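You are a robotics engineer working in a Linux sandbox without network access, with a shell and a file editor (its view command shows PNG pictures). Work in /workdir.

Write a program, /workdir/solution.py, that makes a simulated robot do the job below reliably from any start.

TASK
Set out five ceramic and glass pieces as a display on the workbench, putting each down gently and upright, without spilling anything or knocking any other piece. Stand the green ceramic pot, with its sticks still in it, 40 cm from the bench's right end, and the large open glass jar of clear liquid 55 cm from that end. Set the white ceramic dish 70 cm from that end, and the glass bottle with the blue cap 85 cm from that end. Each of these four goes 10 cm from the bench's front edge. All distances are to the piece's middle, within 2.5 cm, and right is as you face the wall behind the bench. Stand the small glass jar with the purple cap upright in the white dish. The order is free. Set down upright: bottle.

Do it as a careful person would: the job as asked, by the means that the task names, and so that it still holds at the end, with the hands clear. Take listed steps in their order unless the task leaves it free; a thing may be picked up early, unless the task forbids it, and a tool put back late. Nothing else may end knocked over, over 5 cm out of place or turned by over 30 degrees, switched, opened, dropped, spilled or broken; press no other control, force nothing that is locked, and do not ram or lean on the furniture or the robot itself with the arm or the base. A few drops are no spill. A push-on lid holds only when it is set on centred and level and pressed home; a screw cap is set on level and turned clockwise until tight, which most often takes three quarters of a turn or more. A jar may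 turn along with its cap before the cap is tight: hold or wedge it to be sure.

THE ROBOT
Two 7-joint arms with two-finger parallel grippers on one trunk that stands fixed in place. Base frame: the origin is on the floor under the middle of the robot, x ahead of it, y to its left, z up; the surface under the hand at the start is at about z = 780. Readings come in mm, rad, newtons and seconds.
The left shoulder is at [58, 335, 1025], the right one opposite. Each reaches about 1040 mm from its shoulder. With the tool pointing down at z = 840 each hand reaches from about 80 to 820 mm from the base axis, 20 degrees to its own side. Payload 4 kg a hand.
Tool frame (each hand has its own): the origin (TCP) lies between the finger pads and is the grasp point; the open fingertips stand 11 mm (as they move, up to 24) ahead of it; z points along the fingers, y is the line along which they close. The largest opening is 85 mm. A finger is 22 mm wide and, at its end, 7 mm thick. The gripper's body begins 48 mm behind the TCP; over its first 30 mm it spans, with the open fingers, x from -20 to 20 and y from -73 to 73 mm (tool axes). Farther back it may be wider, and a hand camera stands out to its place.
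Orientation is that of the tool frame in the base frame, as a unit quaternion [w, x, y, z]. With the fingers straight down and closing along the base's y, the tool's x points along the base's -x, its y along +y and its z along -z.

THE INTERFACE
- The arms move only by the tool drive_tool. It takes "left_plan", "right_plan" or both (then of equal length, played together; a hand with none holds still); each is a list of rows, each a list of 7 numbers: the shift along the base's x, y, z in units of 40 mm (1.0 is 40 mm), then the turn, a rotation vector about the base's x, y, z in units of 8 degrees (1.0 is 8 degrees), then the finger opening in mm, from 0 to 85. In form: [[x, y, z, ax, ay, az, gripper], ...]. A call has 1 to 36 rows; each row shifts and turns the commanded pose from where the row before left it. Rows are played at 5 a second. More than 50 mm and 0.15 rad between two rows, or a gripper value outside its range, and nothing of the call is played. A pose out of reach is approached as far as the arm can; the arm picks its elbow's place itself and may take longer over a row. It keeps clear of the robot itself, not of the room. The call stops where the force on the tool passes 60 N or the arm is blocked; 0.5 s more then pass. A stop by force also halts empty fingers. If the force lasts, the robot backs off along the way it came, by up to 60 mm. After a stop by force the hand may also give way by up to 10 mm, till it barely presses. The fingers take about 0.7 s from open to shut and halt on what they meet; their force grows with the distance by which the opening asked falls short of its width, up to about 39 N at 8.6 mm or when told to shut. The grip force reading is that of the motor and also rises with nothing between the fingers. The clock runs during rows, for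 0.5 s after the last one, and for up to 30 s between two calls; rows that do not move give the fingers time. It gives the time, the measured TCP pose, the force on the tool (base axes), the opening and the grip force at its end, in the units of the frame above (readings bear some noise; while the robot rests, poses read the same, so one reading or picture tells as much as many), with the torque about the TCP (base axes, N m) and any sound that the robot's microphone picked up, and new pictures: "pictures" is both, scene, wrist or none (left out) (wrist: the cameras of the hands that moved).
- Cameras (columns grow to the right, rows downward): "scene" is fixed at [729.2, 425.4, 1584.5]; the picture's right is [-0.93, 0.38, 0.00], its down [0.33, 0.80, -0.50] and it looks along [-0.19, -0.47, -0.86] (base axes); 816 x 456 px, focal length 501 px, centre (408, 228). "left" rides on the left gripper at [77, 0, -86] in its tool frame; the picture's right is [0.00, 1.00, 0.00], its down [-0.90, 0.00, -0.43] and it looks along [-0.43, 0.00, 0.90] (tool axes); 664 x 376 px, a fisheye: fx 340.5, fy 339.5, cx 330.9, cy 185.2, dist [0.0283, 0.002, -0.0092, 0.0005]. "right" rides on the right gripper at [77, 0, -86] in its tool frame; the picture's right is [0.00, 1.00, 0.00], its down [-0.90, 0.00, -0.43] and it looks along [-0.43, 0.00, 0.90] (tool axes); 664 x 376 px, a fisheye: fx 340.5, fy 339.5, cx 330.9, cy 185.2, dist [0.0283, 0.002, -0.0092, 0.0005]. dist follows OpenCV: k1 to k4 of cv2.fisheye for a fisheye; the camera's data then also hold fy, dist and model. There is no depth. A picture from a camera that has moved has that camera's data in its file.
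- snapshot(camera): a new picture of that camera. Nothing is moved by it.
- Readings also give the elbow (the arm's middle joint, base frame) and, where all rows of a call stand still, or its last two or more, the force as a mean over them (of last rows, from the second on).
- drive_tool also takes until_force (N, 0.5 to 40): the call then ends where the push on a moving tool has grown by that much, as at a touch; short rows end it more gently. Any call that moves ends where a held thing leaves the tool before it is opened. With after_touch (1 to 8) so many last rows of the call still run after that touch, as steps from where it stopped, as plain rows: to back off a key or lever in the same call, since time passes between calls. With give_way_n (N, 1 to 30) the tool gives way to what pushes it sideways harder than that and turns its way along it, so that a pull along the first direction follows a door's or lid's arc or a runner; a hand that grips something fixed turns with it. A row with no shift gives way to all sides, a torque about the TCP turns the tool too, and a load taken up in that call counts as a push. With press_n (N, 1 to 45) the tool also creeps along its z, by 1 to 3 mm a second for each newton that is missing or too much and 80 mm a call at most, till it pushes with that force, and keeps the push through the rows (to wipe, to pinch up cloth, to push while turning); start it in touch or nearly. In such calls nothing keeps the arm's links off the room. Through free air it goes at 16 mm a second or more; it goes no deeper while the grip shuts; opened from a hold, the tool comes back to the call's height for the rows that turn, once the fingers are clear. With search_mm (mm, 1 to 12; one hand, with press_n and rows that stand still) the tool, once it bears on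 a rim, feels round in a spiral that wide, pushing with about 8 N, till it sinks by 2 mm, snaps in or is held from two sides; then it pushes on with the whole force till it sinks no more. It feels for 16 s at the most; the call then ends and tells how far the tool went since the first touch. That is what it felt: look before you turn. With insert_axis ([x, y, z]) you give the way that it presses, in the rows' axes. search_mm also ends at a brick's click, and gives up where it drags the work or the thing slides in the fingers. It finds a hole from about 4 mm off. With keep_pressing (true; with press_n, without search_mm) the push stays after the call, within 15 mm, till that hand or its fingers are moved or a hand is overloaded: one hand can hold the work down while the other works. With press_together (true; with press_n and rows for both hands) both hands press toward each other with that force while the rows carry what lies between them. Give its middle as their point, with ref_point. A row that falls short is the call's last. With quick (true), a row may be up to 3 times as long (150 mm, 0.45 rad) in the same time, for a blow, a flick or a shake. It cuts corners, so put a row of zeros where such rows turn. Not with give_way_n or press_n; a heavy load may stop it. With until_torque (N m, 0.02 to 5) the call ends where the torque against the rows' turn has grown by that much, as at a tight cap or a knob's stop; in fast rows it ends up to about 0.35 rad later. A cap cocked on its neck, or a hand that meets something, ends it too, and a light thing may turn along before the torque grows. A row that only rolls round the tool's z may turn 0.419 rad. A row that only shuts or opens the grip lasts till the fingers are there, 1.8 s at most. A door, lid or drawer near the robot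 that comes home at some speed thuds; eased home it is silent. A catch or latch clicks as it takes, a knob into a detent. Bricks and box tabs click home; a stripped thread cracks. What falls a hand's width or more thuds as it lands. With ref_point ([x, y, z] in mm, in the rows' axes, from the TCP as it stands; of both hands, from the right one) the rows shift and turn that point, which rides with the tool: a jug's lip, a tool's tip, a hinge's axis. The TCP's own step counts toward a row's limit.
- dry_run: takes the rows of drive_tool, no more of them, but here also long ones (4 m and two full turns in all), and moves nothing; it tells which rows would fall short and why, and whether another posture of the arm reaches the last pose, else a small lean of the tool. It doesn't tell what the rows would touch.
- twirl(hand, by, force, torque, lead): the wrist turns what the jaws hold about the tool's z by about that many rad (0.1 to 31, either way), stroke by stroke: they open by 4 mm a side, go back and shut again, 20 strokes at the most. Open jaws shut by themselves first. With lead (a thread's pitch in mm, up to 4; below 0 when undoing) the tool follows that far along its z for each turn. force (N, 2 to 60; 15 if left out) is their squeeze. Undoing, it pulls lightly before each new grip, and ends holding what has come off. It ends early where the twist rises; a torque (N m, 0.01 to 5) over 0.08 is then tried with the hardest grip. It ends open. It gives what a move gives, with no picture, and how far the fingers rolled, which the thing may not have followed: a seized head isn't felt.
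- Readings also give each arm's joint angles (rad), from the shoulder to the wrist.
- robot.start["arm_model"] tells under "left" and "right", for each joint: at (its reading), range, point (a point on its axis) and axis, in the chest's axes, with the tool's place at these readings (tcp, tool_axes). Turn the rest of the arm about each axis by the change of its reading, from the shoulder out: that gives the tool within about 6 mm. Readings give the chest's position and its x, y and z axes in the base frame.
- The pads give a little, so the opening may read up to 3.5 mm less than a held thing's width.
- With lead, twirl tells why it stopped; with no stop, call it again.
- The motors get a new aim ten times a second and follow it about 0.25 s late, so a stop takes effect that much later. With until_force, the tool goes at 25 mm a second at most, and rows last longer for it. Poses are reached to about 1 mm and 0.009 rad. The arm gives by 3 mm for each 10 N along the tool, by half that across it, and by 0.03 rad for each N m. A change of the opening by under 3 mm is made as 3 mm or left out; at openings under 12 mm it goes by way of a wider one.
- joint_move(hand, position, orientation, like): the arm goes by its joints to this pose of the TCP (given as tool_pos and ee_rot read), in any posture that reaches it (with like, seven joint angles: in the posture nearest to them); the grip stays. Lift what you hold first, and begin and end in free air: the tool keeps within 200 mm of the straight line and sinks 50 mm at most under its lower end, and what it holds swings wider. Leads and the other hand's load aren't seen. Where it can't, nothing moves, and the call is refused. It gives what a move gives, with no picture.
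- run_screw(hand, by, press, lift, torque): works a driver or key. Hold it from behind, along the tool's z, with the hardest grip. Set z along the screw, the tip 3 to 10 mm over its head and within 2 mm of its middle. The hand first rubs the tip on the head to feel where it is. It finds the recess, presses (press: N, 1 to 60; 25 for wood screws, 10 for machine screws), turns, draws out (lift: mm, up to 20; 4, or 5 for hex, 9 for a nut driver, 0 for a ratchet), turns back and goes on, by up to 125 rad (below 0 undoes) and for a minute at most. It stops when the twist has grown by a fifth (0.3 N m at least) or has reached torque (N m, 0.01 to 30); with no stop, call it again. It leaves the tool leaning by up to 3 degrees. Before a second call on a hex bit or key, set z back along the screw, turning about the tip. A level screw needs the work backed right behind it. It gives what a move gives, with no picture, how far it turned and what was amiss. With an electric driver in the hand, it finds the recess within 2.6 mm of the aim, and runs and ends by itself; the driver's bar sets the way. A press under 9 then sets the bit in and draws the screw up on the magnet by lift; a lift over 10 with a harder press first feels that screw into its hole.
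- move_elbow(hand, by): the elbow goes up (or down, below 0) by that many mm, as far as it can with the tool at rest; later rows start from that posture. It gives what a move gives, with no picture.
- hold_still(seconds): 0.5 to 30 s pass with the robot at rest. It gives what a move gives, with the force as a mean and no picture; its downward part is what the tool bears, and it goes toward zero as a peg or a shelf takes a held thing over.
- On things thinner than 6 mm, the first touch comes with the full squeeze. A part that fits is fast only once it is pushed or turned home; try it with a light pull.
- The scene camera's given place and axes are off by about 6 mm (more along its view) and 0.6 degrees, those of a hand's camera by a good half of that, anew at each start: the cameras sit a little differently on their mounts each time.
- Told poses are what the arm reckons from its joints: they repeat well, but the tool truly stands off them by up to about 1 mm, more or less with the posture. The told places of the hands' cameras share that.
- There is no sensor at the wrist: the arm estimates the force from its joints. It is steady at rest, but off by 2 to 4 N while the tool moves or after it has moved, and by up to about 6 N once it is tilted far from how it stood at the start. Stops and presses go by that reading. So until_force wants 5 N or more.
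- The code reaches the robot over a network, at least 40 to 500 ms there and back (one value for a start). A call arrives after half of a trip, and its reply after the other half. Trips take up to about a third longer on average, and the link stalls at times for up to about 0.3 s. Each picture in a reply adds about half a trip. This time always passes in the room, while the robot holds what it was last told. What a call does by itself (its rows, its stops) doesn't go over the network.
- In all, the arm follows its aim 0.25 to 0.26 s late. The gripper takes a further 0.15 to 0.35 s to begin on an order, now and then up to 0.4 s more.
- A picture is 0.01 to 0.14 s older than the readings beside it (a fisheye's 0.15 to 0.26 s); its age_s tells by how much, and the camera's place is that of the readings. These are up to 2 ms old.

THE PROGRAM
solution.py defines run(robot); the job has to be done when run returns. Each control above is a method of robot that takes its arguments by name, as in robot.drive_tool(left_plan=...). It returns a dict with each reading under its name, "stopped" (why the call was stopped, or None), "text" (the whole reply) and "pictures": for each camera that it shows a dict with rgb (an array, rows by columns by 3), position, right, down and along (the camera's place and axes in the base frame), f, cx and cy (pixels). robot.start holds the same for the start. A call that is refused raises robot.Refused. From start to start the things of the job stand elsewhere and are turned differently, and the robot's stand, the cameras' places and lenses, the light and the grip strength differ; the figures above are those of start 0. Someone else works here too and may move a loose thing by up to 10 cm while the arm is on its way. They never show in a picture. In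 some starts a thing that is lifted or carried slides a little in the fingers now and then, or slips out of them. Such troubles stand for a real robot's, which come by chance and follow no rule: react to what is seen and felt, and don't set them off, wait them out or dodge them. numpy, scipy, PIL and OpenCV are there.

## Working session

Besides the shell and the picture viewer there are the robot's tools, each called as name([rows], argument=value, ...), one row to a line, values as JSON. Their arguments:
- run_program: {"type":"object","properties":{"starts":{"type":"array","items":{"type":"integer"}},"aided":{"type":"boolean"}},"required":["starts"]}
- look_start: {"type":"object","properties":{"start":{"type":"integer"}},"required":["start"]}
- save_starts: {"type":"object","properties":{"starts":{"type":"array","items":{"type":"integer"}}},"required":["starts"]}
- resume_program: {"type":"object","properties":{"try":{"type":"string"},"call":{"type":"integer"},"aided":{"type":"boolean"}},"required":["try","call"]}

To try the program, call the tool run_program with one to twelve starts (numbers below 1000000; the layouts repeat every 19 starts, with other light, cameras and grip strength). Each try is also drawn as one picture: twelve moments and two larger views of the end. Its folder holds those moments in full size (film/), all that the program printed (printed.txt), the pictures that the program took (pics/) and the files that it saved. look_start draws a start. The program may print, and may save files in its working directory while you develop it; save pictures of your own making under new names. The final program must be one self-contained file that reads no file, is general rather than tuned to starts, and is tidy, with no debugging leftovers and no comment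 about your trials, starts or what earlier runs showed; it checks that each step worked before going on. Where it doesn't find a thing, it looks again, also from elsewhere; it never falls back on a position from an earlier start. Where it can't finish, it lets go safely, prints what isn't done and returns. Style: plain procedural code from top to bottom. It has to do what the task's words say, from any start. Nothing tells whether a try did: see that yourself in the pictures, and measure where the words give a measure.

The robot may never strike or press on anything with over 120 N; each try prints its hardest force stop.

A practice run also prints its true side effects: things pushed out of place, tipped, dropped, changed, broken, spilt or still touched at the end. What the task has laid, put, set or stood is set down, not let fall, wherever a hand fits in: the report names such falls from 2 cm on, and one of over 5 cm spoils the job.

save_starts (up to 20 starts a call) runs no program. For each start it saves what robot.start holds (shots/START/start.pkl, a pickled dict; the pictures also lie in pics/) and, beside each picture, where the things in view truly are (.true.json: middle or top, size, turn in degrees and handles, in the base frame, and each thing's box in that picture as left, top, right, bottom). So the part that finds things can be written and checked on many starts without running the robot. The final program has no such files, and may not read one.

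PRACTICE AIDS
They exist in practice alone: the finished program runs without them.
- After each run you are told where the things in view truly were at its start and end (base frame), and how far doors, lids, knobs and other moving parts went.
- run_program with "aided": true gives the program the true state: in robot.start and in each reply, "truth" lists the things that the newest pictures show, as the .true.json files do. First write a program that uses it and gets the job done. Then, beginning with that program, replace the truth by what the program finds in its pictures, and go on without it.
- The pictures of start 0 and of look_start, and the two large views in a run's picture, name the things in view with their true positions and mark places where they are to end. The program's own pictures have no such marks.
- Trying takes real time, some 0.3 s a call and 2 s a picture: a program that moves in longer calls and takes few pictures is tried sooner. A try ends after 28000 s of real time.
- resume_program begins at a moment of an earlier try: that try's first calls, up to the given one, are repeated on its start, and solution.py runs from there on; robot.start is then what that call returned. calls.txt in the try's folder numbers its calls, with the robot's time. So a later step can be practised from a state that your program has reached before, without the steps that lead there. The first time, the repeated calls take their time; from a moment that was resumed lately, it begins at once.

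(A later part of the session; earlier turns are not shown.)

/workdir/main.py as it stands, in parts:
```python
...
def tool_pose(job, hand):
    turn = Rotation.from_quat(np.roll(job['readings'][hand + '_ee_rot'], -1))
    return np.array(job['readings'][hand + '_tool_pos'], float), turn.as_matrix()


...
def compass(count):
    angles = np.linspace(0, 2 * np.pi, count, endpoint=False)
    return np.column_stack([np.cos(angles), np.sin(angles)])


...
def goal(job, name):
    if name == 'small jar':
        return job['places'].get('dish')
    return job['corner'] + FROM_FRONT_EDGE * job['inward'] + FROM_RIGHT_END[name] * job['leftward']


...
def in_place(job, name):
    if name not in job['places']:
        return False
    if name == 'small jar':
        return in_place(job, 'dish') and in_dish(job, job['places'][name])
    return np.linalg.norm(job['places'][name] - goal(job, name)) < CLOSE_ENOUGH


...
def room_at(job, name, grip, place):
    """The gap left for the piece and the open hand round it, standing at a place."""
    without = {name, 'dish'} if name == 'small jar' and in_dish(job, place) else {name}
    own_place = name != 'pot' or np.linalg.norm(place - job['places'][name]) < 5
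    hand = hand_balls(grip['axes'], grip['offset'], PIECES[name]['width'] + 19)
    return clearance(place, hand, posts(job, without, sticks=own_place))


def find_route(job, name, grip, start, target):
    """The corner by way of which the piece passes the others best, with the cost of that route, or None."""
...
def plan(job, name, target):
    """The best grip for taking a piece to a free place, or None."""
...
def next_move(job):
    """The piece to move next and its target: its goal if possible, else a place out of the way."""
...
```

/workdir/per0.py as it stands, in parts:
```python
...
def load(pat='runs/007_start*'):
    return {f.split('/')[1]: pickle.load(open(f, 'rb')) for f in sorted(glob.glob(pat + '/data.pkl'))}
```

```bash
cd /workdir && cat show.py off1.py && python3 show.py 0 19 && cat solution.py | head -60
```

```text
import json,pickle,sys,numpy as np
other={}
for s in range(int(sys.argv[1]),int(sys.argv[2])):
    d=pickle.load(open(f'shots/{s}/start.pkl','rb'))
    T={}
    for c in ['scene','left','right']:
        for t in json.load(open(f'shots/{s}/pics/000_{c}.true.json'))['things']:
            T[t['name']]=t
    print('==',s,'L',d['left_tool_pos'],'R',d['right_tool_pos'],'bench',T['workbench']['top'],T['workbench']['yaw'], 'f',d['pictures']['left']['f'],d['pictures']['right']['f'],d['pictures']['left']['rgb'].shape)
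    print('     ',' '.join(f"{k.split()[1]}:{[int(v) for v in T[k]['centre'][:2]]}y{int(T[k]['yaw'])}" for k in ['brush pot','rinsing jar','thinner dish','thinner bottle','cement jar'] if k in T), {tuple(T[k]['size']) for k in ['brush pot','rinsing jar','thinner dish','thinner bottle','cement jar'] if k in T} if s<3 else '')
    for k in T:
        other.setdefault(k,(s,T[k],T['workbench']['top']))
for k,v in other.items(): print(k,v)
import main as m, numpy as np, pickle, glob, sys, time
TN={'pot':'brush pot','jar':'rinsing jar','dish':'thinner dish','bottle':'thinner bottle','small jar':'cement jar'}
def view_of(d):
    class R: 
        def snapshot(s,camera): return {'pictures':{camera:d['pic']}}
    return m.take_view(dict(robot=R(),readings=d['state']),d['cam'])
if __name__=='__main__':
  E={};F={}
  for f in sorted(glob.glob('runs/007_start*/data.pkl')):
    D=pickle.load(open(f,'rb')); T={t['name']:t for t in D[-1]['truth']}; top=T['workbench']['top']
    job=dict(top=780.,places={},sticks=m.compass(12),mount={h:np.zeros(3) for h in m.SIDE},parked=set(),failed={},set_aside=set())
    ok0=m.find_front_edge(job,[view_of(D[0])]); f0=job['front'][0]-top[0]+130, job['leftward'][0]
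    V=[view_of(d) for d in D if d['tag']=='survey']
    oks=[m.calibrate(job,h,[v for v in V if v['hand']==h]) for h in m.SIDE]
    S=[(n,s) for v in V for n,s in m.notice(job,v).items()]
    job['top']=np.median([s['foot'] for n,s in S])
    ok=m.find_front_edge(job,V),m.find_right_end(job,V[0])
    ge=[(m.goal(job,n)-[top[0]-30,top[1]-950+m.FROM_RIGHT_END[n]]).round(1).tolist() for n in ('pot','bottle')]
    print(f[9:16],ok0,np.round(f0,3),oks,ok,'top',job['top'].round(1),len(S),len(job['places']),ge,np.degrees(np.arctan2(*job['sticks'].T[::-1])).round().astype(int))
    for d in D[2:-1]:
        for n,s in m.notice(job,view_of(d)).items():
            e=s['place']-T[TN[n]]['centre'][:2]
            E.setdefault((n,d['tag'].split()[0] if d['tag'].endswith(TN[n]) else 'other'),[]).append([*e,s['foot']-780,s['share']])
  for k,e in sorted(E.items()):
    e=np.array(e); print(k,len(e),'mean',e.mean(axis=0).round(2),'std',e.std(axis=0).round(2),'max',np.linalg.norm(e[:,:2],axis=1).max().round(1),e[:,3].min().round(2))
== 0 L [490.8, 233.5, 1061.7] R [500.1, -212.1, 1024.8] bench [610.0, 270.0, 780.0] -90.0 f 340.5 340.5 (376, 664, 3)
      pot:[700, -160]y-90 jar:[633, -64]y-132 dish:[601, 95]y-10 bottle:[720, 152]y-80 jar:[700, 280]y-90 {(42.0, 42.0, 53.0), (48.0, 48.0, 93.0), (64.0, 64.0, 86.0), (66.0, 66.0, 85.0), (100.0, 98.0, 25.0)}
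== 1 L [514.7, 358.2, 1039.5] R [503.8, -204.7, 1053.3] bench [660.0, 270.0, 780.0] -90.0 f 340.5 340.5 (376, 664, 3)
      pot:[750, -160]y-90 jar:[769, -15]y-1 dish:[592, 137]y144 bottle:[600, 554]y106 jar:[750, 280]y-90 {(42.0, 42.0, 53.0), (48.0, 48.0, 93.0), (64.0, 64.0, 86.0), (66.0, 66.0, 85.0), (100.0, 98.0, 25.0)}
== 2 L [469.2, 275.3, 1041.1] R [520.6, -155.8, 1026.5] bench [610.0, 270.0, 780.0] -90.0 f 340.5 340.5 (376, 664, 3)
      pot:[700, -160]y-90 jar:[678, -1]y-99 dish:[578, 235]y49 bottle:[549, 561]y23 jar:[700, 280]y-90 {(42.0, 42.0, 53.0), (48.0, 48.0, 93.0), (64.0, 64.0, 86.0), (66.0, 66.0, 85.0), (100.0, 98.0, 25.0)}
== 3 L [429.8, 163.0, 1055.8] R [304.9, -573.6, 1101.8] bench [560.0, 170.0, 780.0] -90.0 f 340.5 340.5 (376, 664, 3)
      pot:[650, -260]y-90 jar:[530, -106]y-160 dish:[580, 88]y174 bottle:[663, 529]y-139 jar:[650, 180]y-90 
== 4 L [455.9, 295.8, 1072.4] R [335.6, -539.9, 1086.3] bench [610.0, 220.0, 780.0] -90.0 f 340.5 340.5 (376, 664, 3)
      pot:[700, -210]y-90 jar:[595, -20]y79 dish:[597, 310]y-161 bottle:[696, 499]y-172 jar:[700, 230]y-90 
== 5 L [504.4, 203.7, 1024.2] R [309.8, -572.4, 1079.5] bench [660.0, 170.0, 780.0] -90.0 f 340.5 340.5 (376, 664, 3)
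      pot:[750, -260]y-90 jar:[719, -72]y115 dish:[587, 160]y141 bottle:[632, 401]y-169 jar:[750, 180]y-90 
== 6 L [494.6, 225.4, 1022.6] R [293.4, -586.7, 1108.2] bench [610.0, 170.0, 780.0] -90.0 f 340.5 340.5 (376, 664, 3)
      pot:[700, -260]y-90 jar:[611, -161]y-41 dish:[697, -29]y-90 bottle:[698, 362]y-29 jar:[700, 180]y-90 
== 7 L [457.3, 294.5, 1067.7] R [426.0, -173.4, 1116.9] bench [560.0, 220.0, 780.0] -90.0 f 340.5 340.5 (376, 664, 3)
      pot:[650, -210]y-90 jar:[620, -84]y-2 dish:[517, 205]y-169 bottle:[527, 546]y30 jar:[650, 230]y-90 
== 8 L [400.0, 226.7, 1145.9] R [316.5, -563.9, 1097.4] bench [660.0, 220.0, 780.0] -90.0 f 340.5 340.5 (376, 664, 3)
      pot:[750, -210]y-90 jar:[664, -55]y49 dish:[611, 153]y-12 bottle:[658, 326]y27 jar:[750, 230]y-90 
== 9 L [492.6, 300.2, 1009.2] R [438.0, -138.8, 1111.1] bench [660.0, 220.0, 780.0] -90.0 f 340.5 340.5 (376, 664, 3)
      pot:[750, -210]y-90 jar:[764, -78]y92 dish:[579, 249]y-40 bottle:[762, 387]y33 jar:[750, 230]y-90 
== 10 L [487.1, 240.8, 1051.1] R [490.7, -235.2, 1015.6] bench [610.0, 220.0, 780.0] -90.0 f 340.5 340.5 (376, 664, 3)
      pot:[700, -210]y-90 jar:[612, -114]y-105 dish:[702, 131]y-110 bottle:[572, 305]y27 jar:[700, 230]y-90 
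== 11 L [466.4, 278.3, 1016.8] R [528.9, -127.3, 1022.1] bench [560.0, 270.0, 780.0] -90.0 f 340.5 340.5 (376, 664, 3)
      pot:[650, -160]y-90 jar:[593, -4]y-104 dish:[637, 117]y33 bottle:[486, 401]y-40 jar:[650, 280]y-90 
== 12 L [483.2, 248.7, 1036.6] R [436.7, -144.8, 1112.5] bench [610.0, 270.0, 780.0] -90.0 f 340.5 340.5 (376, 664, 3)
      pot:[700, -160]y-90 jar:[641, -71]y-166 dish:[711, 176]y96 bottle:[522, 519]y-158 jar:[700, 280]y-90 
== 13 L [421.7, 183.1, 1075.7] R [294.1, -586.2, 1052.3] bench [610.0, 170.0, 780.0] -90.0 f 340.5 340.5 (376, 664, 3)
      pot:[700, -260]y-90 jar:[680, -73]y69 dish:[564, 64]y45 bottle:[568, 245]y-16 jar:[700, 180]y-90 
== 14 L [479.5, 255.5, 1026.7] R [511.4, -183.4, 1029.4] bench [610.0, 220.0, 780.0] -90.0 f 340.5 340.5 (376, 664, 3)
      pot:[700, -210]y-90 jar:[664, -94]y-163 dish:[552, 48]y138 bottle:[675, 386]y150 jar:[700, 230]y-90 
== 15 L [485.0, 245.2, 1035.6] R [398.1, -661.0, 1019.1] bench [660.0, 220.0, 780.0] -90.0 f 340.5 340.5 (376, 664, 3)
      pot:[750, -210]y-90 jar:[755, -115]y-164 dish:[583, 42]y-136 bottle:[591, 330]y-66 jar:[750, 230]y-90 
== 16 L [489.7, 236.2, 1058.5] R [501.8, -207.6, 1053.7] bench [660.0, 220.0, 780.0] -90.0 f 340.5 340.5 (376, 664, 3)
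      pot:[750, -210]y-90 jar:[647, -44]y-47 dish:[583, 193]y66 bottle:[705, 432]y46 jar:[750, 230]y-90 
== 17 L [481.9, 251.3, 1071.5] R [441.5, -128.6, 1103.6] bench [610.0, 270.0, 780.0] -90.0 f 340.5 340.5 (376, 664, 3)
      pot:[700, -160]y-90 jar:[680, -67]y-26 dish:[564, 96]y-145 bottle:[564, 486]y97 jar:[700, 280]y-90 
== 18 L [469.1, 274.8, 1042.5] R [324.0, -555.6, 1071.5] bench [660.0, 220.0, 780.0] -90.0 f 340.5 340.5 (376, 664, 3)
      pot:[750, -210]y-90 jar:[715, -105]y-103 dish:[619, 177]y108 bottle:[637, 523]y176 jar:[750, 230]y-90 
brush pot (0, {'name': 'brush pot', 'centre': [700.0, -160.0, 822.0], 'size': [66.0, 66.0, 85.0], 'yaw': -90.0, 'tilt': 0, 'foot_top_z': [780.0, 865.0], 'box': [344, 251, 412, 342]}, [610.0, 270.0, 780.0])
workbench (0, {'name': 'workbench', 'top': [610.0, 270.0, 780.0], 'size': [1700.0, 240.0], 'yaw': -90.0}, [610.0, 270.0, 780.0])
rinsing jar (0, {'name': 'rinsing jar', 'centre': [633.0, -64.0, 823.0], 'size': [64.0, 64.0, 86.0], 'yaw': -132.0, 'tilt': 0, 'foot_top_z': [780.0, 866.0], 'box': [426, 203, 507, 286]}, [610.0, 270.0, 780.0])
thinner dish (0, {'name': 'thinner dish', 'centre': [601.0, 95.0, 792.0], 'size': [100.0, 98.0, 25.0], 'yaw': -10.0, 'tilt': 0, 'foot_top_z': [780.0, 805.0], 'box': [536, 168, 605, 245]}, [610.0, 270.0, 780.0])
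thinner bottle (0, {'name': 'thinner bottle', 'centre': [720.0, 152.0, 826.0], 'size': [48.0, 48.0, 93.0], 'yaw': -80.0, 'tilt': 0, 'foot_top_z': [780.0, 873.0], 'box': [552, 253, 615, 323]}, [610.0, 270.0, 780.0])
cement jar (0, {'name': 'cement jar', 'centre': [700.0, 280.0, 806.0], 'size': [42.0, 42.0, 53.0], 'yaw': -90.0, 'tilt': 0, 'foot_top_z': [780.0, 833.0], 'box': [617, 240, 651, 278]}, [610.0, 270.0, 780.0])
stirring stick (0, {'name': 'stirring stick', 'centre': [715.0, -149.0, 847.0], 'size': [6.0, 2.0, 135.0], 'yaw': -86.0, 'tilt': 29, 'foot_top_z': [788.0, 907.0], 'box': [378, 304, 395, 380]}, [610.0, 270.0, 780.0])
thinner bottle cap (0, {'name': 'thinner bottle cap', 'centre': [720.0, 152.0, 870.0], 'size': [30.0, 30.0, 12.0], 'yaw': -80.0, 'tilt': 0, 'foot_top_z': [864.0, 876.0], 'box': [589, 296, 614, 322]}, [610.0, 270.0, 780.0])
cement jar cap (0, {'name': 'cement jar cap', 'centre': [700.0, 280.0, 830.0], 'size': [33.0, 33.0, 12.0], 'yaw': -90.0, 'tilt': 0, 'foot_top_z': [824.0, 836.0], 'box': [635, 257, 656, 282]}, [610.0, 270.0, 780.0])
wax tin (0, {'name': 'wax tin', 'centre': [805.0, -180.0, 787.0], 'size': [52.0, 52.0, 15.0], 'yaw': -90.0, 'tilt': 0, 'foot_top_z': [780.0, 795.0], 'box': [334, 316, 364, 347]}, [610.0, 270.0, 780.0])
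dusting brush (0, {'name': 'dusting brush', 'centre': [757.0, -384.0, 785.0], 'size': [179.0, 18.0, 15.0], 'yaw': -89.0, 'tilt': 2, 'foot_top_z': [774.0, 796.0], 'box': [209, 300, 269, 310]}, [610.0, 270.0, 780.0])
cement brush (0, {'name': 'cement brush', 'centre': [795.0, -361.0, 783.0], 'size': [172.0, 7.0, 6.0], 'yaw': -92.0, 'tilt': 1, 'foot_top_z': [778.0, 787.0], 'box': [204, 318, 285, 327]}, [610.0, 270.0, 780.0])
wide paint brush (0, {'name': 'wide paint brush', 'centre': [830.0, -362.0, 784.0], 'size': [174.0, 9.0, 8.0], 'yaw': -86.0, 'tilt': 1, 'foot_top_z': [778.0, 790.0], 'box': [196, 329, 287, 344]}, [610.0, 270.0, 780.0])
front left wheel (1, {'name': 'front left wheel', 'centre': [895.0, 404.0, 804.0], 'moves': 'turns', 'axis': [1.0, 0.02, 0.0], 'pivot': [895.0, 404.0, 804.0], 'now': -0.0, 'shut_open': [0.0, 360.0], 'box': [614, 305, 638, 329]}, [660.0, 270.0, 780.0])
boom rest (6, {'name': 'boom rest', 'centre': [888.0, 254.0, 854.0], 'size': [3.0, 42.0, 27.0], 'yaw': -89.0, 'tilt': 0, 'foot_top_z': [841.0, 868.0], 'box': [633, 348, 648, 367]}, [610.0, 170.0, 780.0])
model fire truck (6, {'name': 'model fire truck', 'centre': [890.0, 151.0, 824.0], 'size': [452.0, 101.0, 66.0], 'yaw': -89.0, 'tilt': 0, 'foot_top_z': [790.0, 857.0], 'box': [592, 321, 668, 379]}, [610.0, 170.0, 780.0])
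truck cab (6, {'name': 'truck cab', 'centre': [887.0, 328.0, 841.0], 'size': [111.0, 99.0, 76.0], 'yaw': -89.0, 'tilt': 0, 'foot_top_z': [803.0, 879.0], 'box': [632, 319, 675, 372]}, [610.0, 170.0, 780.0])
import pickle, numpy as np, cv2
from scipy.spatial.transform import Rotation as Rot

def tool(yaw, lean, roll=0.0):
    flip = np.diag([1.0, -1.0, -1.0])
    return (Rot.from_euler('z', yaw, degrees=True) * Rot.from_euler('y', -lean, degrees=True) * Rot.from_euler('x', roll, degrees=True)).as_matrix() @ flip

def quat(R):
    x, y, z, w = Rot.from_matrix(R).as_quat()
    return [float(w), float(x), float(y), float(z)]

def pose(r, hand):
    w, x, y, z = r[hand + '_ee_rot']
    return np.array(r[hand + '_tool_pos'], float), Rot.from_quat([x, y, z, w]).as_matrix()

def rows_to(p0, R0, p1, R1, grip, speed=150.0, spin=30.0):
    rv = Rot.from_matrix(R1 @ R0.T).as_rotvec(degrees=True)
    n = int(np.ceil(1.5 * 5 * max(np.linalg.norm(p1 - p0) / speed, np.linalg.norm(rv) / spin))) + 1
    t = np.linspace(0, 1, n + 1)
    s = np.diff(3 * t**2 - 2 * t**3)
    return [[*((p1 - p0) * k / 40), *(rv * k / 8), grip] for k in s]

S = {}
def go(robot, hand, p, R, grip=85, speed=200.0, spin=38.0, **kw):
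    p0, R0 = pose(S['r'], hand)
    rows = rows_to(p0, R0, np.array(p, float), R, grip, speed, spin)
    rows = [[float(v) for v in r] for r in rows]
    for i in range(0, len(rows), 36):
        r = robot.drive_tool(**{hand + '_plan': rows[i:i + 36]}, **kw)
        S['r'] = {**S['r'], **r}
        if r['stopped']:
            print('stopped', r['stopped'])
            break
    p2, R2 = pose(S['r'], hand)

    return r

def run(robot):
    S['r'] = robot.start
    T = {t['name']: t for t in robot.start['truth']}
    data = []
    rng = np.random.default_rng(int(robot.start['left_tool_pos'][0] * 10))
    def snap(cam, tag):
        r = robot.snapshot(camera=cam)
        for t in r['truth']: T[t['name']] = t
        data.append(dict(tag=tag, cam=cam, pic=r['pictures'][cam], truth=list(T.values()), state={k: v for k, v in S['r'].items() if k not in ('pictures', 'truth')}))
    for hand, y in (('right', -380), ('left', 400)):
        r = robot.joint_move(hand=hand, position=[520, y, 1070], orientation=quat(tool(0, 25)), like=[0, 0.1, 0, 1.9, 0, 0.7, 0])
        S['r'] = {**S['r'], **r}
        snap(hand, 'first')
    fx = T['workbench']['top'][0] - 130
    for hand, ys in (('right', (-600, -350, -150)), ('left', (600, 430, 240, 50))):
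        for y in ys:
            r = go(robot, hand, [fx + 110, y, 1070], tool(0, 25))
            snap(hand, 'survey')
        for name in (('rinsing jar', 'brush pot') if hand == 'right' else ('thinner dish', 'cement jar', 'thinner bottle')):
            c = np.array(T[name]['centre'])
            go(robot, hand, [c[0] - 40, c[1], 980], tool(0, 25))
            snap(hand, 'hover ' + name)
            c = np.array(T[name]['centre'])
```

```bash
cd /workdir && cat > off2.py <<'EOF'
import main as m, numpy as np, json, time, sys
from scipy.spatial.transform import Rotation as R
TN={'pot':'brush pot','jar':'rinsing jar','dish':'thinner dish','bottle':'thinner bottle','small jar':'cement jar'}
def layout(s):
    T={}
    for c in ['scene','left','right']:
        for t in json.load(open(f'shots/{s}/pics/000_{c}.true.json'))['things']: T[t['name']]=t
    top=T['workbench']['top']
    return dict(top=780.,places={n:np.array(T[k]['centre'][:2]) for n,k in TN.items()},sticks=m.compass(72)[[0,1,7,8,64,65]],
        mount={h:np.zeros(3) for h in m.SIDE},parked={'right'},failed={},set_aside=set(),
        front=np.array([top[0]-130,0.]),corner=np.array([top[0]-130,top[1]-950]),inward=np.array([1.,0]),leftward=np.array([0,1.]))
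def describe(g):
    y,p,r=R.from_matrix(g['axes']).as_euler('ZYX',degrees=True)
    return f"{g['hand'][0]} y{y:.0f} l{-p:.0f} r{(r%360)-180:.0f}"
def play(job,verbose=True):
    out=[]
    for k in range(10):
        if all(m.in_place(job,n) for n in m.PIECES): return True,out
        t=time.time(); step=m.next_move(job)
        if step is None: return False,out
        n,tg=step; g=m.plan(job,n,tg); st=job['places'][n]; r=m.find_route(job,n,g,st,tg)
        room=min(m.room_at(job,n,g,st),m.room_at(job,n,g,tg))
        out.append(f"{n}{'' if np.allclose(tg,m.goal(job,n)) else ' ASIDE'}[{describe(g)} c{g['cost']:.0f} room{room:.0f} stops{len(r['stops'])} {time.time()-t:.1f}s]")
        job['places'][n]=tg; job['parked']={'left','right'}-{g['hand']}
    return False,out
if __name__=='__main__':
    for s in range(19):
        ok,out=play(layout(s)); print(s,ok,' '.join(out))
EOF
python3 off2.py
```

```text
0 True jar[l y0 l22 r0 c0 room38 stops1 0.2s] dish[l y-45 l-0 r11 c-1 room26 stops1 0.1s] bottle[l y15 l22 r0 c2 room56 stops1 0.2s] small jar[l y0 l22 r0 c2 room54 stops2 0.6s] pot[r y0 l15 r0 c17 room12 stops2 0.1s]
1 True jar[l y0 l38 r0 c4 room39 stops2 0.2s] dish[l y45 l-0 r-11 c-1 room100 stops1 0.1s] bottle[l y0 l22 r0 c0 room59 stops2 0.3s] small jar[l y0 l22 r0 c2 room54 stops2 0.6s] pot[r y0 l22 r0 c20 room12 stops2 0.1s]
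2 True jar[l y0 l22 r0 c0 room57 stops1 0.3s] dish[l y-45 l-0 r11 c-1 room26 stops1 0.1s] bottle[l y0 l15 r0 c2 room59 stops1 0.2s] small jar[l y0 l22 r0 c2 room54 stops2 0.6s] pot[r y0 l15 r0 c17 room12 stops2 0.1s]
3 True jar[l y-15 l30 r0 c4 room83 stops1 0.1s] dish[l y45 l-0 r-11 c-1 room64 stops1 0.1s] bottle[l y15 l22 r0 c2 room61 stops2 0.3s] small jar[l y0 l22 r0 c2 room54 stops2 0.5s] pot[r y0 l15 r0 c17 room12 stops2 0.1s]
4 True jar[l y-30 l22 r0 c3 room72 stops1 3.1s] dish[l y45 l-0 r-11 c-1 room83 stops1 3.1s] bottle[l y0 l22 r0 c0 room59 stops2 0.2s] small jar[l y0 l22 r0 c2 room54 stops2 0.6s] pot[r y0 l15 r0 c17 room12 stops2 0.1s]
5 True jar[r y0 l22 r0 c4 room73 stops1 1.4s] dish[r y-45 l-0 r11 c-1 room26 stops1 1.4s] pot[r y0 l15 r0 c14 room12 stops2 0.2s] bottle[l y-15 l22 r0 c4 room59 stops1 0.1s] small jar[l y-15 l22 r0 c5 room54 stops2 1.0s]
6 True jar[r y-15 l22 r0 c4 room63 stops1 0.2s] dish[r y-45 l-0 r11 c-1 room26 stops1 0.1s] pot[r y0 l15 r0 c14 room12 stops2 0.2s] bottle[l y0 l22 r0 c3 room59 stops2 0.2s] small jar[l y0 l22 r0 c2 room54 stops2 0.6s]
7 True jar[l y0 l22 r0 c1 room31 stops1 3.4s] dish[l y-45 l-0 r11 c-1 room26 stops1 3.2s] bottle[l y0 l15 r0 c2 room59 stops1 0.2s] small jar[l y0 l15 r0 c3 room53 stops2 0.4s] pot[r y0 l8 r0 c18 room13 stops2 0.1s]
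8 True jar[r y0 l22 r0 c3 room73 stops1 0.2s] dish[r y-45 l-0 r11 c1 room26 stops1 0.1s] bottle[l y0 l22 r0 c4 room59 stops1 0.2s] small jar[l y0 l22 r0 c2 room54 stops2 0.6s] pot[r y0 l15 r0 c19 room12 stops2 0.1s]
9 True jar[l y-15 l38 r0 c6 room35 stops2 0.5s] dish[l y45 l-0 r-11 c-1 room100 stops1 0.4s] bottle[l y0 l22 r0 c0 room59 stops2 0.3s] small jar[l y0 l22 r0 c2 room54 stops2 0.6s] pot[r y0 l15 r0 c19 room12 stops2 0.1s]
10 True jar[l y-30 l22 r0 c3 room72 stops1 0.2s] dish[l y45 l-0 r-11 c-1 room31 stops1 0.2s] bottle[l y0 l15 r0 c2 room59 stops1 0.2s] small jar[l y0 l22 r0 c2 room54 stops2 0.6s] pot[r y0 l15 r0 c17 room12 stops2 0.1s]
11 True jar[l y0 l22 r0 c0 room39 stops1 0.2s] dish[l y-45 l-0 r11 c-1 room26 stops1 0.1s] bottle[l y0 l8 r0 c4 room60 stops1 0.2s] small jar[l y0 l15 r0 c3 room53 stops2 0.4s] pot[r y0 l15 r0 c17 room12 stops2 0.1s]
12 True jar[l y0 l22 r0 c0 room28 stops1 0.2s] dish[l y-45 l-0 r11 c-1 room26 stops1 0.1s] bottle[l y0 l15 r0 c2 room59 stops1 0.2s] small jar[l y0 l22 r0 c2 room54 stops2 0.6s] pot[r y0 l15 r0 c17 room12 stops2 0.1s]
13 True jar[r y-15 l22 r0 c4 room84 stops1 0.3s] dish[r y-45 l-0 r11 c-1 room26 stops1 0.1s] pot[r y0 l15 r0 c14 room12 stops2 0.2s] bottle[l y0 l15 r0 c5 room59 stops1 0.2s] small jar[l y0 l22 r0 c2 room54 stops2 0.6s]
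14 True jar[l y0 l30 r0 c3 room29 stops1 0.2s] dish[l y45 l-0 r-11 c-1 room100 stops1 0.1s] bottle[l y0 l22 r0 c0 room59 stops2 0.2s] small jar[l y0 l22 r0 c2 room54 stops2 0.6s] pot[r y0 l15 r0 c17 room12 stops2 0.1s]
15 True dish[l y45 l-0 r-11 c-1 room100 stops1 0.5s] bottle[l y0 l15 r0 c2 room59 stops1 0.5s] small jar[l y0 l22 r0 c2 room61 stops2 0.9s] jar[l y-60 l38 r0 c21 room32 stops2 0.6s] pot[r y0 l15 r0 c19 room12 stops2 0.1s]
16 True jar[r y0 l22 r0 c3 room73 stops1 1.5s] dish[r y-45 l-0 r11 c2 room26 stops1 1.4s] bottle[l y0 l22 r0 c3 room59 stops1 0.2s] small jar[l y0 l22 r0 c2 room54 stops2 0.6s] pot[r y0 l15 r0 c19 room12 stops2 0.1s]
17 True jar[l y-30 l22 r0 c5 room22 stops2 0.2s] dish[l y-45 l-0 r11 c-1 room26 stops1 0.1s] bottle[l y0 l15 r0 c2 room59 stops1 0.2s] small jar[l y0 l22 r0 c2 room54 stops2 0.6s] pot[r y0 l15 r0 c17 room12 stops2 0.1s]
18 True jar[r y0 l22 r0 c4 room19 stops1 0.2s] dish[l y45 l-0 r-11 c2 room100 stops1 0.1s] bottle[l y0 l22 r0 c0 room59 stops2 0.2s] small jar[l y0 l22 r0 c2 room54 stops2 0.6s] pot[r y0 l15 r0 c19 room12 stops2 0.1s]
```

```bash
cd /workdir && cat > devtail.py <<'EOF'


# ---- development tracing
import time as _time
def _trace(name, show):
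    inner = globals()[name]
    def wrapped(*a, **k):
        r = inner(*a, **k)
        s = show(r, *a, **k)
        if s: print(f"[{a[0]['readings'].get('time_s', 0):6.1f}] {name}: {s}")
        return r
    globals()[name] = wrapped
def _ang(axes):
    y, p, r = Rotation.from_matrix(axes).as_euler('ZYX', degrees=True)
    return f"y{y:.0f} l{-p:.0f} r{(r % 360) - 180:.0f}"
def _d(r, job, hand, rows, **k):
    R = job['readings']; p, a = tool_pose(job, hand)
    return f"{hand[0]} n{len(rows)} {np.round(p, 1).tolist()} {_ang(a)} w{R[hand + '_grip_width']} F{R[hand + '_ft_force']} M{R[hand + '_moment']} {k or ''} {r or ''} " + ' '.join(l for l in R['text'].splitlines() if 'sound' in l.lower() or 'hear' in l.lower())
_trace('drive', _d)
_trace('notice', lambda r, job, view, held=None: view['hand'][0] + ' ' + ' '.join(f"{n}{np.round(s['place'], 1).tolist()} f{s['foot']:.1f} s{s['share']:.2f} a{s['slant']:.0f};" for n, s in r.items()))
_trace('survey', lambda r, job: f"{r} top {job['top']:.1f} corner {job.get('corner')} left {job.get('leftward')} mount {job['mount']}")
_trace('next_move', lambda r, job: f"{r}")
EOF
cat > build.sh <<'EOF'
#!/bin/bash
cd /workdir && cat main.py devtail.py > solution.py && python3 -c "import solution" && echo built
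EOF
chmod +x build.sh && ./build.sh
```

```text
built
```

run_program(starts=[0,15])

```text
start 0: the program ran to its end; ended at 244 s after 144 calls; force stops 0; side effects: none; picture: runs/008_start0/film.png
truly, at the start (base frame, mm): brush pot middle [700.0, -160.0, 822.0], turned -90.0 degrees; workbench top [610.0, 270.0, 780.0], turned -90.0 degrees; rinsing jar middle [633.0, -64.0, 823.0], turned -132.0 degrees; thinner dish middle [601.0, 95.0, 792.0], turned -10.0 degrees; thinner bottle middle [720.0, 152.0, 826.0], turned -80.0 degrees; cement jar middle [700.0, 280.0, 806.0], turned -90.0 degrees; stirring stick middle [715.0, -171.0, 847.0], turned -94.0 degrees; stirring stick middle [717.0, -160.0, 846.0], turned -90.0 degrees; stirring stick middle [715.0, -149.0, 847.0], turned -86.0 degrees; thinner bottle cap middle [720.0, 152.0, 870.0], turned -80.0 degrees; cement jar cap middle [700.0, 280.0, 830.0], turned -90.0 degrees; wax tin middle [805.0, -180.0, 787.0], turned -90.0 degrees; dusting brush middle [757.0, -384.0, 785.0], turned -89.0 degrees; cement brush middle [795.0, -361.0, 783.0], turned -92.0 degrees; wide paint brush middle [830.0, -362.0, 784.0], turned -86.0 degrees
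truly, at the end (base frame, mm): brush pot middle [578.0, -278.0, 822.0], turned -89.0 degrees; workbench top [610.0, 270.0, 780.0], turned -90.0 degrees; rinsing jar middle [580.0, -128.0, 823.0], turned -131.0 degrees; thinner dish middle [578.0, 21.0, 792.0], turned -9.0 degrees; thinner bottle middle [579.0, 172.0, 826.0], turned -80.0 degrees; cement jar middle [577.0, 22.0, 810.0], turned -94.0 degrees; stirring stick middle [587.0, -287.0, 844.0], turned -92.0 degrees; stirring stick middle [590.0, -284.0, 844.0], turned -111.0 degrees; stirring stick middle [590.0, -277.0, 843.0], turned -103.0 degrees; thinner bottle cap middle [579.0, 172.0, 870.0], turned -80.0 degrees; dusting brush middle [757.0, -384.0, 785.0], turned -89.0 degrees; cement brush middle [795.0, -361.0, 783.0], turned -92.0 degrees; front left wheel middle [845.0, 404.0, 804.0], turned to -0.0 degrees (shut 0.0, open 360.0); truck cab middle [887.0, 428.0, 841.0], turned -89.0 degrees; wide paint brush middle [830.0, -362.0, 784.0], turned -86.0 degrees; buffing sponge middle [795.0, -635.0, 790.0]
truly, parts that move: front left wheel turns from 0 (shut) to 360 (open) degrees: -0 at the start, -0 to -0 on the way, -0 at the end; rear left wheel turns from 0 (shut) to 360 (open) degrees: -0 at the start, -0 to -0 on the way, -0 at the end
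.3] M[0.28, 0.07, 0.15] {'until_force': 5} stopped in row 24 (left hand): the force on the tool changed by as much as was asked; the commanded pose now lies on the row's line, as far along as the tool got 
[ 210.8] drive: l n30 [576.0, 22.6, 816.0] y-0 l22 r0 w41.6 F[0.2, -1.8, 2.0] M[0.3, 0.2, 0.17] {'until_force': 5} stopped in row 6 (left hand): the force on the tool changed by as much as was asked; the commanded pose now lies on the row's line, as far along as the tool got 
[ 212.1] drive: l n1 [575.9, 22.6, 816.0] y-0 l22 r0 w55.9 F[0.5, -1.9, 1.4] M[0.31, 0.2, 0.18]   
[ 214.3] drive: l n8 [576.5, 22.5, 875.8] y-0 l22 r0 w55.9 F[0.6, -0.1, -0.6] M[-0.01, -0.02, -0.44]   
[ 216.6] drive: l n9 [576.0, 22.7, 977.4] y0 l22 r0 w55.9 F[0.1, 0.5, -0.4] M[-0.21, -0.03, -0.33]   
[ 217.8] drive: l n3 [536.1, 21.8, 976.6] y0 l25 r0 w84.9 F[1.3, -0.5, 0.1] M[0.17, 0.23, -0.04]   
[ 217.8] notice: l jar[580.1, -127.5] f776.4 s0.98 a32; dish[576.5, 22.6] f780.5 s1.00 a1; bottle[577.9, 173.6] f784.1 s1.00 a35; small jar[576.0, 23.8] f777.3 s1.00 a1;
[ 224.7] drive: r n8 [536.2, -280.6, 976.9] y0 l25 r0 w85.1 F[-0.5, -1.9, -3.3] M[0.31, -0.36, -0.03]   
[ 224.7] notice: r pot[576.5, -276.9] f778.1 s0.71 a2; jar[578.0, -125.2] f776.8 s1.00 a35;
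[ 226.9] drive: r n7 [538.3, -125.3, 976.8] y-0 l25 r-0 w85.1 F[-2.3, 2.3, -2.0] M[-0.14, -0.46, -0.16]   
[ 226.9] notice: r pot[577.2, -280.9] f779.3 s0.88 a34; jar[578.9, -128.1] f779.9 s1.00 a1; dish[575.4, 21.7] f781.8 s1.00 a28; small jar[574.9, 25.2] f782.0 s1.00 a31;
[ 229.0] drive: r n7 [535.3, 22.0, 977.5] y0 l25 r0 w85.1 F[-2.2, 0.5, -2.7] M[0.2, -0.42, -0.04]   
[ 229.0] notice: r jar[579.0, -128.3] f777.4 s0.98 a33; dish[575.3, 21.8] f780.2 s1.00 a1; bottle[577.2, 172.6] f781.6 s1.00 a35; small jar[574.8, 23.3] f777.0 s1.00 a1;
[ 237.0] drive: l n11 [536.9, 171.8, 977.1] y0 l25 r0 w84.9 F[1.9, 0.8, 0.3] M[-0.19, 0.45, -0.27]   
[ 237.0] notice: l dish[577.0, 20.8] f780.9 s0.98 a27; bottle[579.1, 171.4] f780.3 s1.00 a2; small jar[576.5, 19.4] f785.0 s0.89 a30;
[ 239.1] drive: l n7 [536.2, 20.0, 977.1] y-0 l25 r0 w84.9 F[-0.5, -1.0, 0.2] M[0.02, 0.02, -0.08]   
[ 239.1] notice: l jar[578.7, -128.2] f776.6 s0.97 a32; dish[575.1, 21.8] f780.3 s1.00 a1; bottle[576.5, 172.9] f783.9 s1.00 a35; small jar[574.6, 23.1] f777.3 s1.00 a1;
The pot stands 2 mm from its place.
The jar stands 2 mm from its place.
The dish stands 2 mm from its place.
The bottle stands 2 mm from its place.
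The small jar stands 1 mm from its place.

start 15: the program ran to its end; ended at 300 s after 148 calls; force stops 0; side effects: none; picture: runs/008_start15/film.png
truly, at the start (base frame, mm): brush pot middle [750.0, -210.0, 822.0], turned -90.0 degrees; workbench top [660.0, 220.0, 780.0], turned -90.0 degrees; rinsing jar middle [755.0, -115.0, 823.0], turned -164.0 degrees; thinner dish middle [583.0, 42.0, 792.0], turned -136.0 degrees; thinner bottle middle [591.0, 330.0, 826.0], turned -66.0 degrees; cement jar middle [750.0, 230.0, 806.0], turned -90.0 degrees; thinner bottle cap middle [591.0, 330.0, 870.0], turned -66.0 degrees; cement jar cap middle [750.0, 230.0, 830.0], turned -90.0 degrees
truly, at the end (base frame, mm): brush pot middle [630.0, -329.0, 822.0], turned -89.0 degrees; workbench top [660.0, 220.0, 780.0], turned -90.0 degrees; rinsing jar middle [630.0, -180.0, 823.0], turned -164.0 degrees; thinner dish middle [628.0, -30.0, 792.0], turned -138.0 degrees; thinner bottle middle [631.0, 121.0, 826.0], turned -66.0 degrees; cement jar middle [629.0, -30.0, 810.0], turned -89.0 degrees; stirring stick middle [645.0, -338.0, 846.0], turned -103.0 degrees; stirring stick middle [646.0, -330.0, 846.0], turned -89.0 degrees; stirring stick middle [642.0, -324.0, 843.0], turned -81.0 degrees; dusting brush middle [807.0, -434.0, 785.0], turned -89.0 degrees; thinner bottle cap middle [631.0, 121.0, 870.0], turned -66.0 degrees; cement brush middle [845.0, -411.0, 783.0], turned -92.0 degrees
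truly, parts that move: rear left wheel turns from 0 (shut) to 360 (open) degrees: -0 at the start, -0 to -0 on the way, -0 at the end; clothes peg leg turns from 0 (shut) to 14 (open) degrees: -0 at the start, -0 to -0 on the way, -0 at the end; clothes peg leg turns from 0 (shut) to 14 (open) degrees: -0 at the start, -0 to -0 on the way, -0 at the end; front left wheel turns from 0 (shut) to 360 (open) degrees: -0 at the start, -0 to -0 on the way, -0 at the end
01] {'until_force': 5} stopped in row 23 (left hand): the force on the tool changed by as much as was asked; the commanded pose now lies on the row's line, as far along as the tool got 
[ 262.1] drive: l n30 [628.1, -29.6, 814.3] y-0 l22 r0 w41.9 F[-2.2, -1.5, 1.2] M[0.19, -0.3, 0.08] {'until_force': 5} stopped in row 7 (left hand): the force on the tool changed by as much as was asked; the commanded pose now lies on the row's line, as far along as the tool got 
[ 263.5] drive: l n1 [628.1, -29.7, 814.3] y0 l22 r0 w56.0 F[-2.0, -1.7, 0.6] M[0.17, -0.34, 0.07]   
[ 265.9] drive: l n8 [627.5, -29.2, 874.0] y0 l22 r0 w56.0 F[-0.6, -0.6, -0.2] M[0.2, -0.08, -0.13]   
[ 268.5] drive: l n9 [627.2, -29.7, 976.8] y0 l22 r0 w56.0 F[-0.5, -1.4, -0.9] M[0.16, -0.27, -0.1]   
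[ 269.9] drive: l n3 [588.4, -29.7, 976.3] y0 l25 r-0 w84.8 F[-0.6, -1.1, -0.7] M[0.16, -0.23, -0.01]   
[ 269.9] notice: l jar[629.5, -180.6] f776.4 s0.99 a34; dish[626.9, -29.0] f780.2 s1.00 a2; bottle[631.2, 123.0] f785.1 s0.98 a36; small jar[628.8, -28.7] f777.9 s1.00 a2;
[ 277.1] drive: r n7 [590.5, -331.1, 975.8] y-0 l25 r-0 w85.1 F[0.7, 0.1, -0.4] M[0.07, 0.0, 0.32]   
[ 277.1] notice: r pot[630.7, -328.7] f779.2 s0.74 a3; jar[629.9, -176.6] f778.3 s1.00 a34;
[ 279.9] drive: r n7 [589.8, -177.3, 976.6] y0 l25 r-0 w85.1 F[0.0, 0.0, -1.0] M[0.07, -0.26, 0.12]   
[ 279.9] notice: r pot[630.4, -331.1] f779.9 s0.84 a35; jar[630.1, -179.0] f781.1 s0.99 a3; dish[627.1, -27.4] f782.0 s1.00 a27; small jar[628.9, -25.0] f782.1 s1.00 a30;
[ 282.7] drive: r n7 [586.3, -26.8, 975.8] y0 l25 r-0 w85.1 F[0.8, 0.4, -0.7] M[0.05, -0.11, 0.15]   
[ 282.7] notice: r jar[630.7, -182.2] f778.0 s1.00 a36; dish[627.9, -29.8] f781.7 s1.00 a3; bottle[631.9, 123.2] f785.1 s1.00 a35; small jar[629.9, -29.5] f779.3 s1.00 a3;
[ 291.2] drive: l n13 [592.5, 122.7, 976.8] y0 l25 r-0 w84.8 F[0.0, -1.7, 0.3] M[0.25, -0.07, 0.14]   
[ 291.2] notice: l dish[626.3, -30.5] f781.7 s1.00 a28; bottle[631.1, 121.0] f781.9 s1.00 a2; small jar[628.3, -33.1] f785.3 s0.91 a31;
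[ 293.9] drive: l n7 [587.8, -33.5, 975.8] y-0 l25 r0 w84.8 F[-1.8, -1.2, -0.4] M[0.13, -0.28, -0.04]   
[ 293.9] notice: l jar[629.8, -181.3] f777.8 s0.98 a33; dish[627.3, -28.8] f781.4 s1.00 a2; bottle[631.5, 123.7] f786.9 s0.98 a37; small jar[629.2, -28.6] f779.3 s1.00 a3;
The pot stands 2 mm from its place.
The jar stands 2 mm from its place.
The dish stands 2 mm from its place.
The bottle stands 4 mm from its place.
The small jar stands 2 mm from its place.
```

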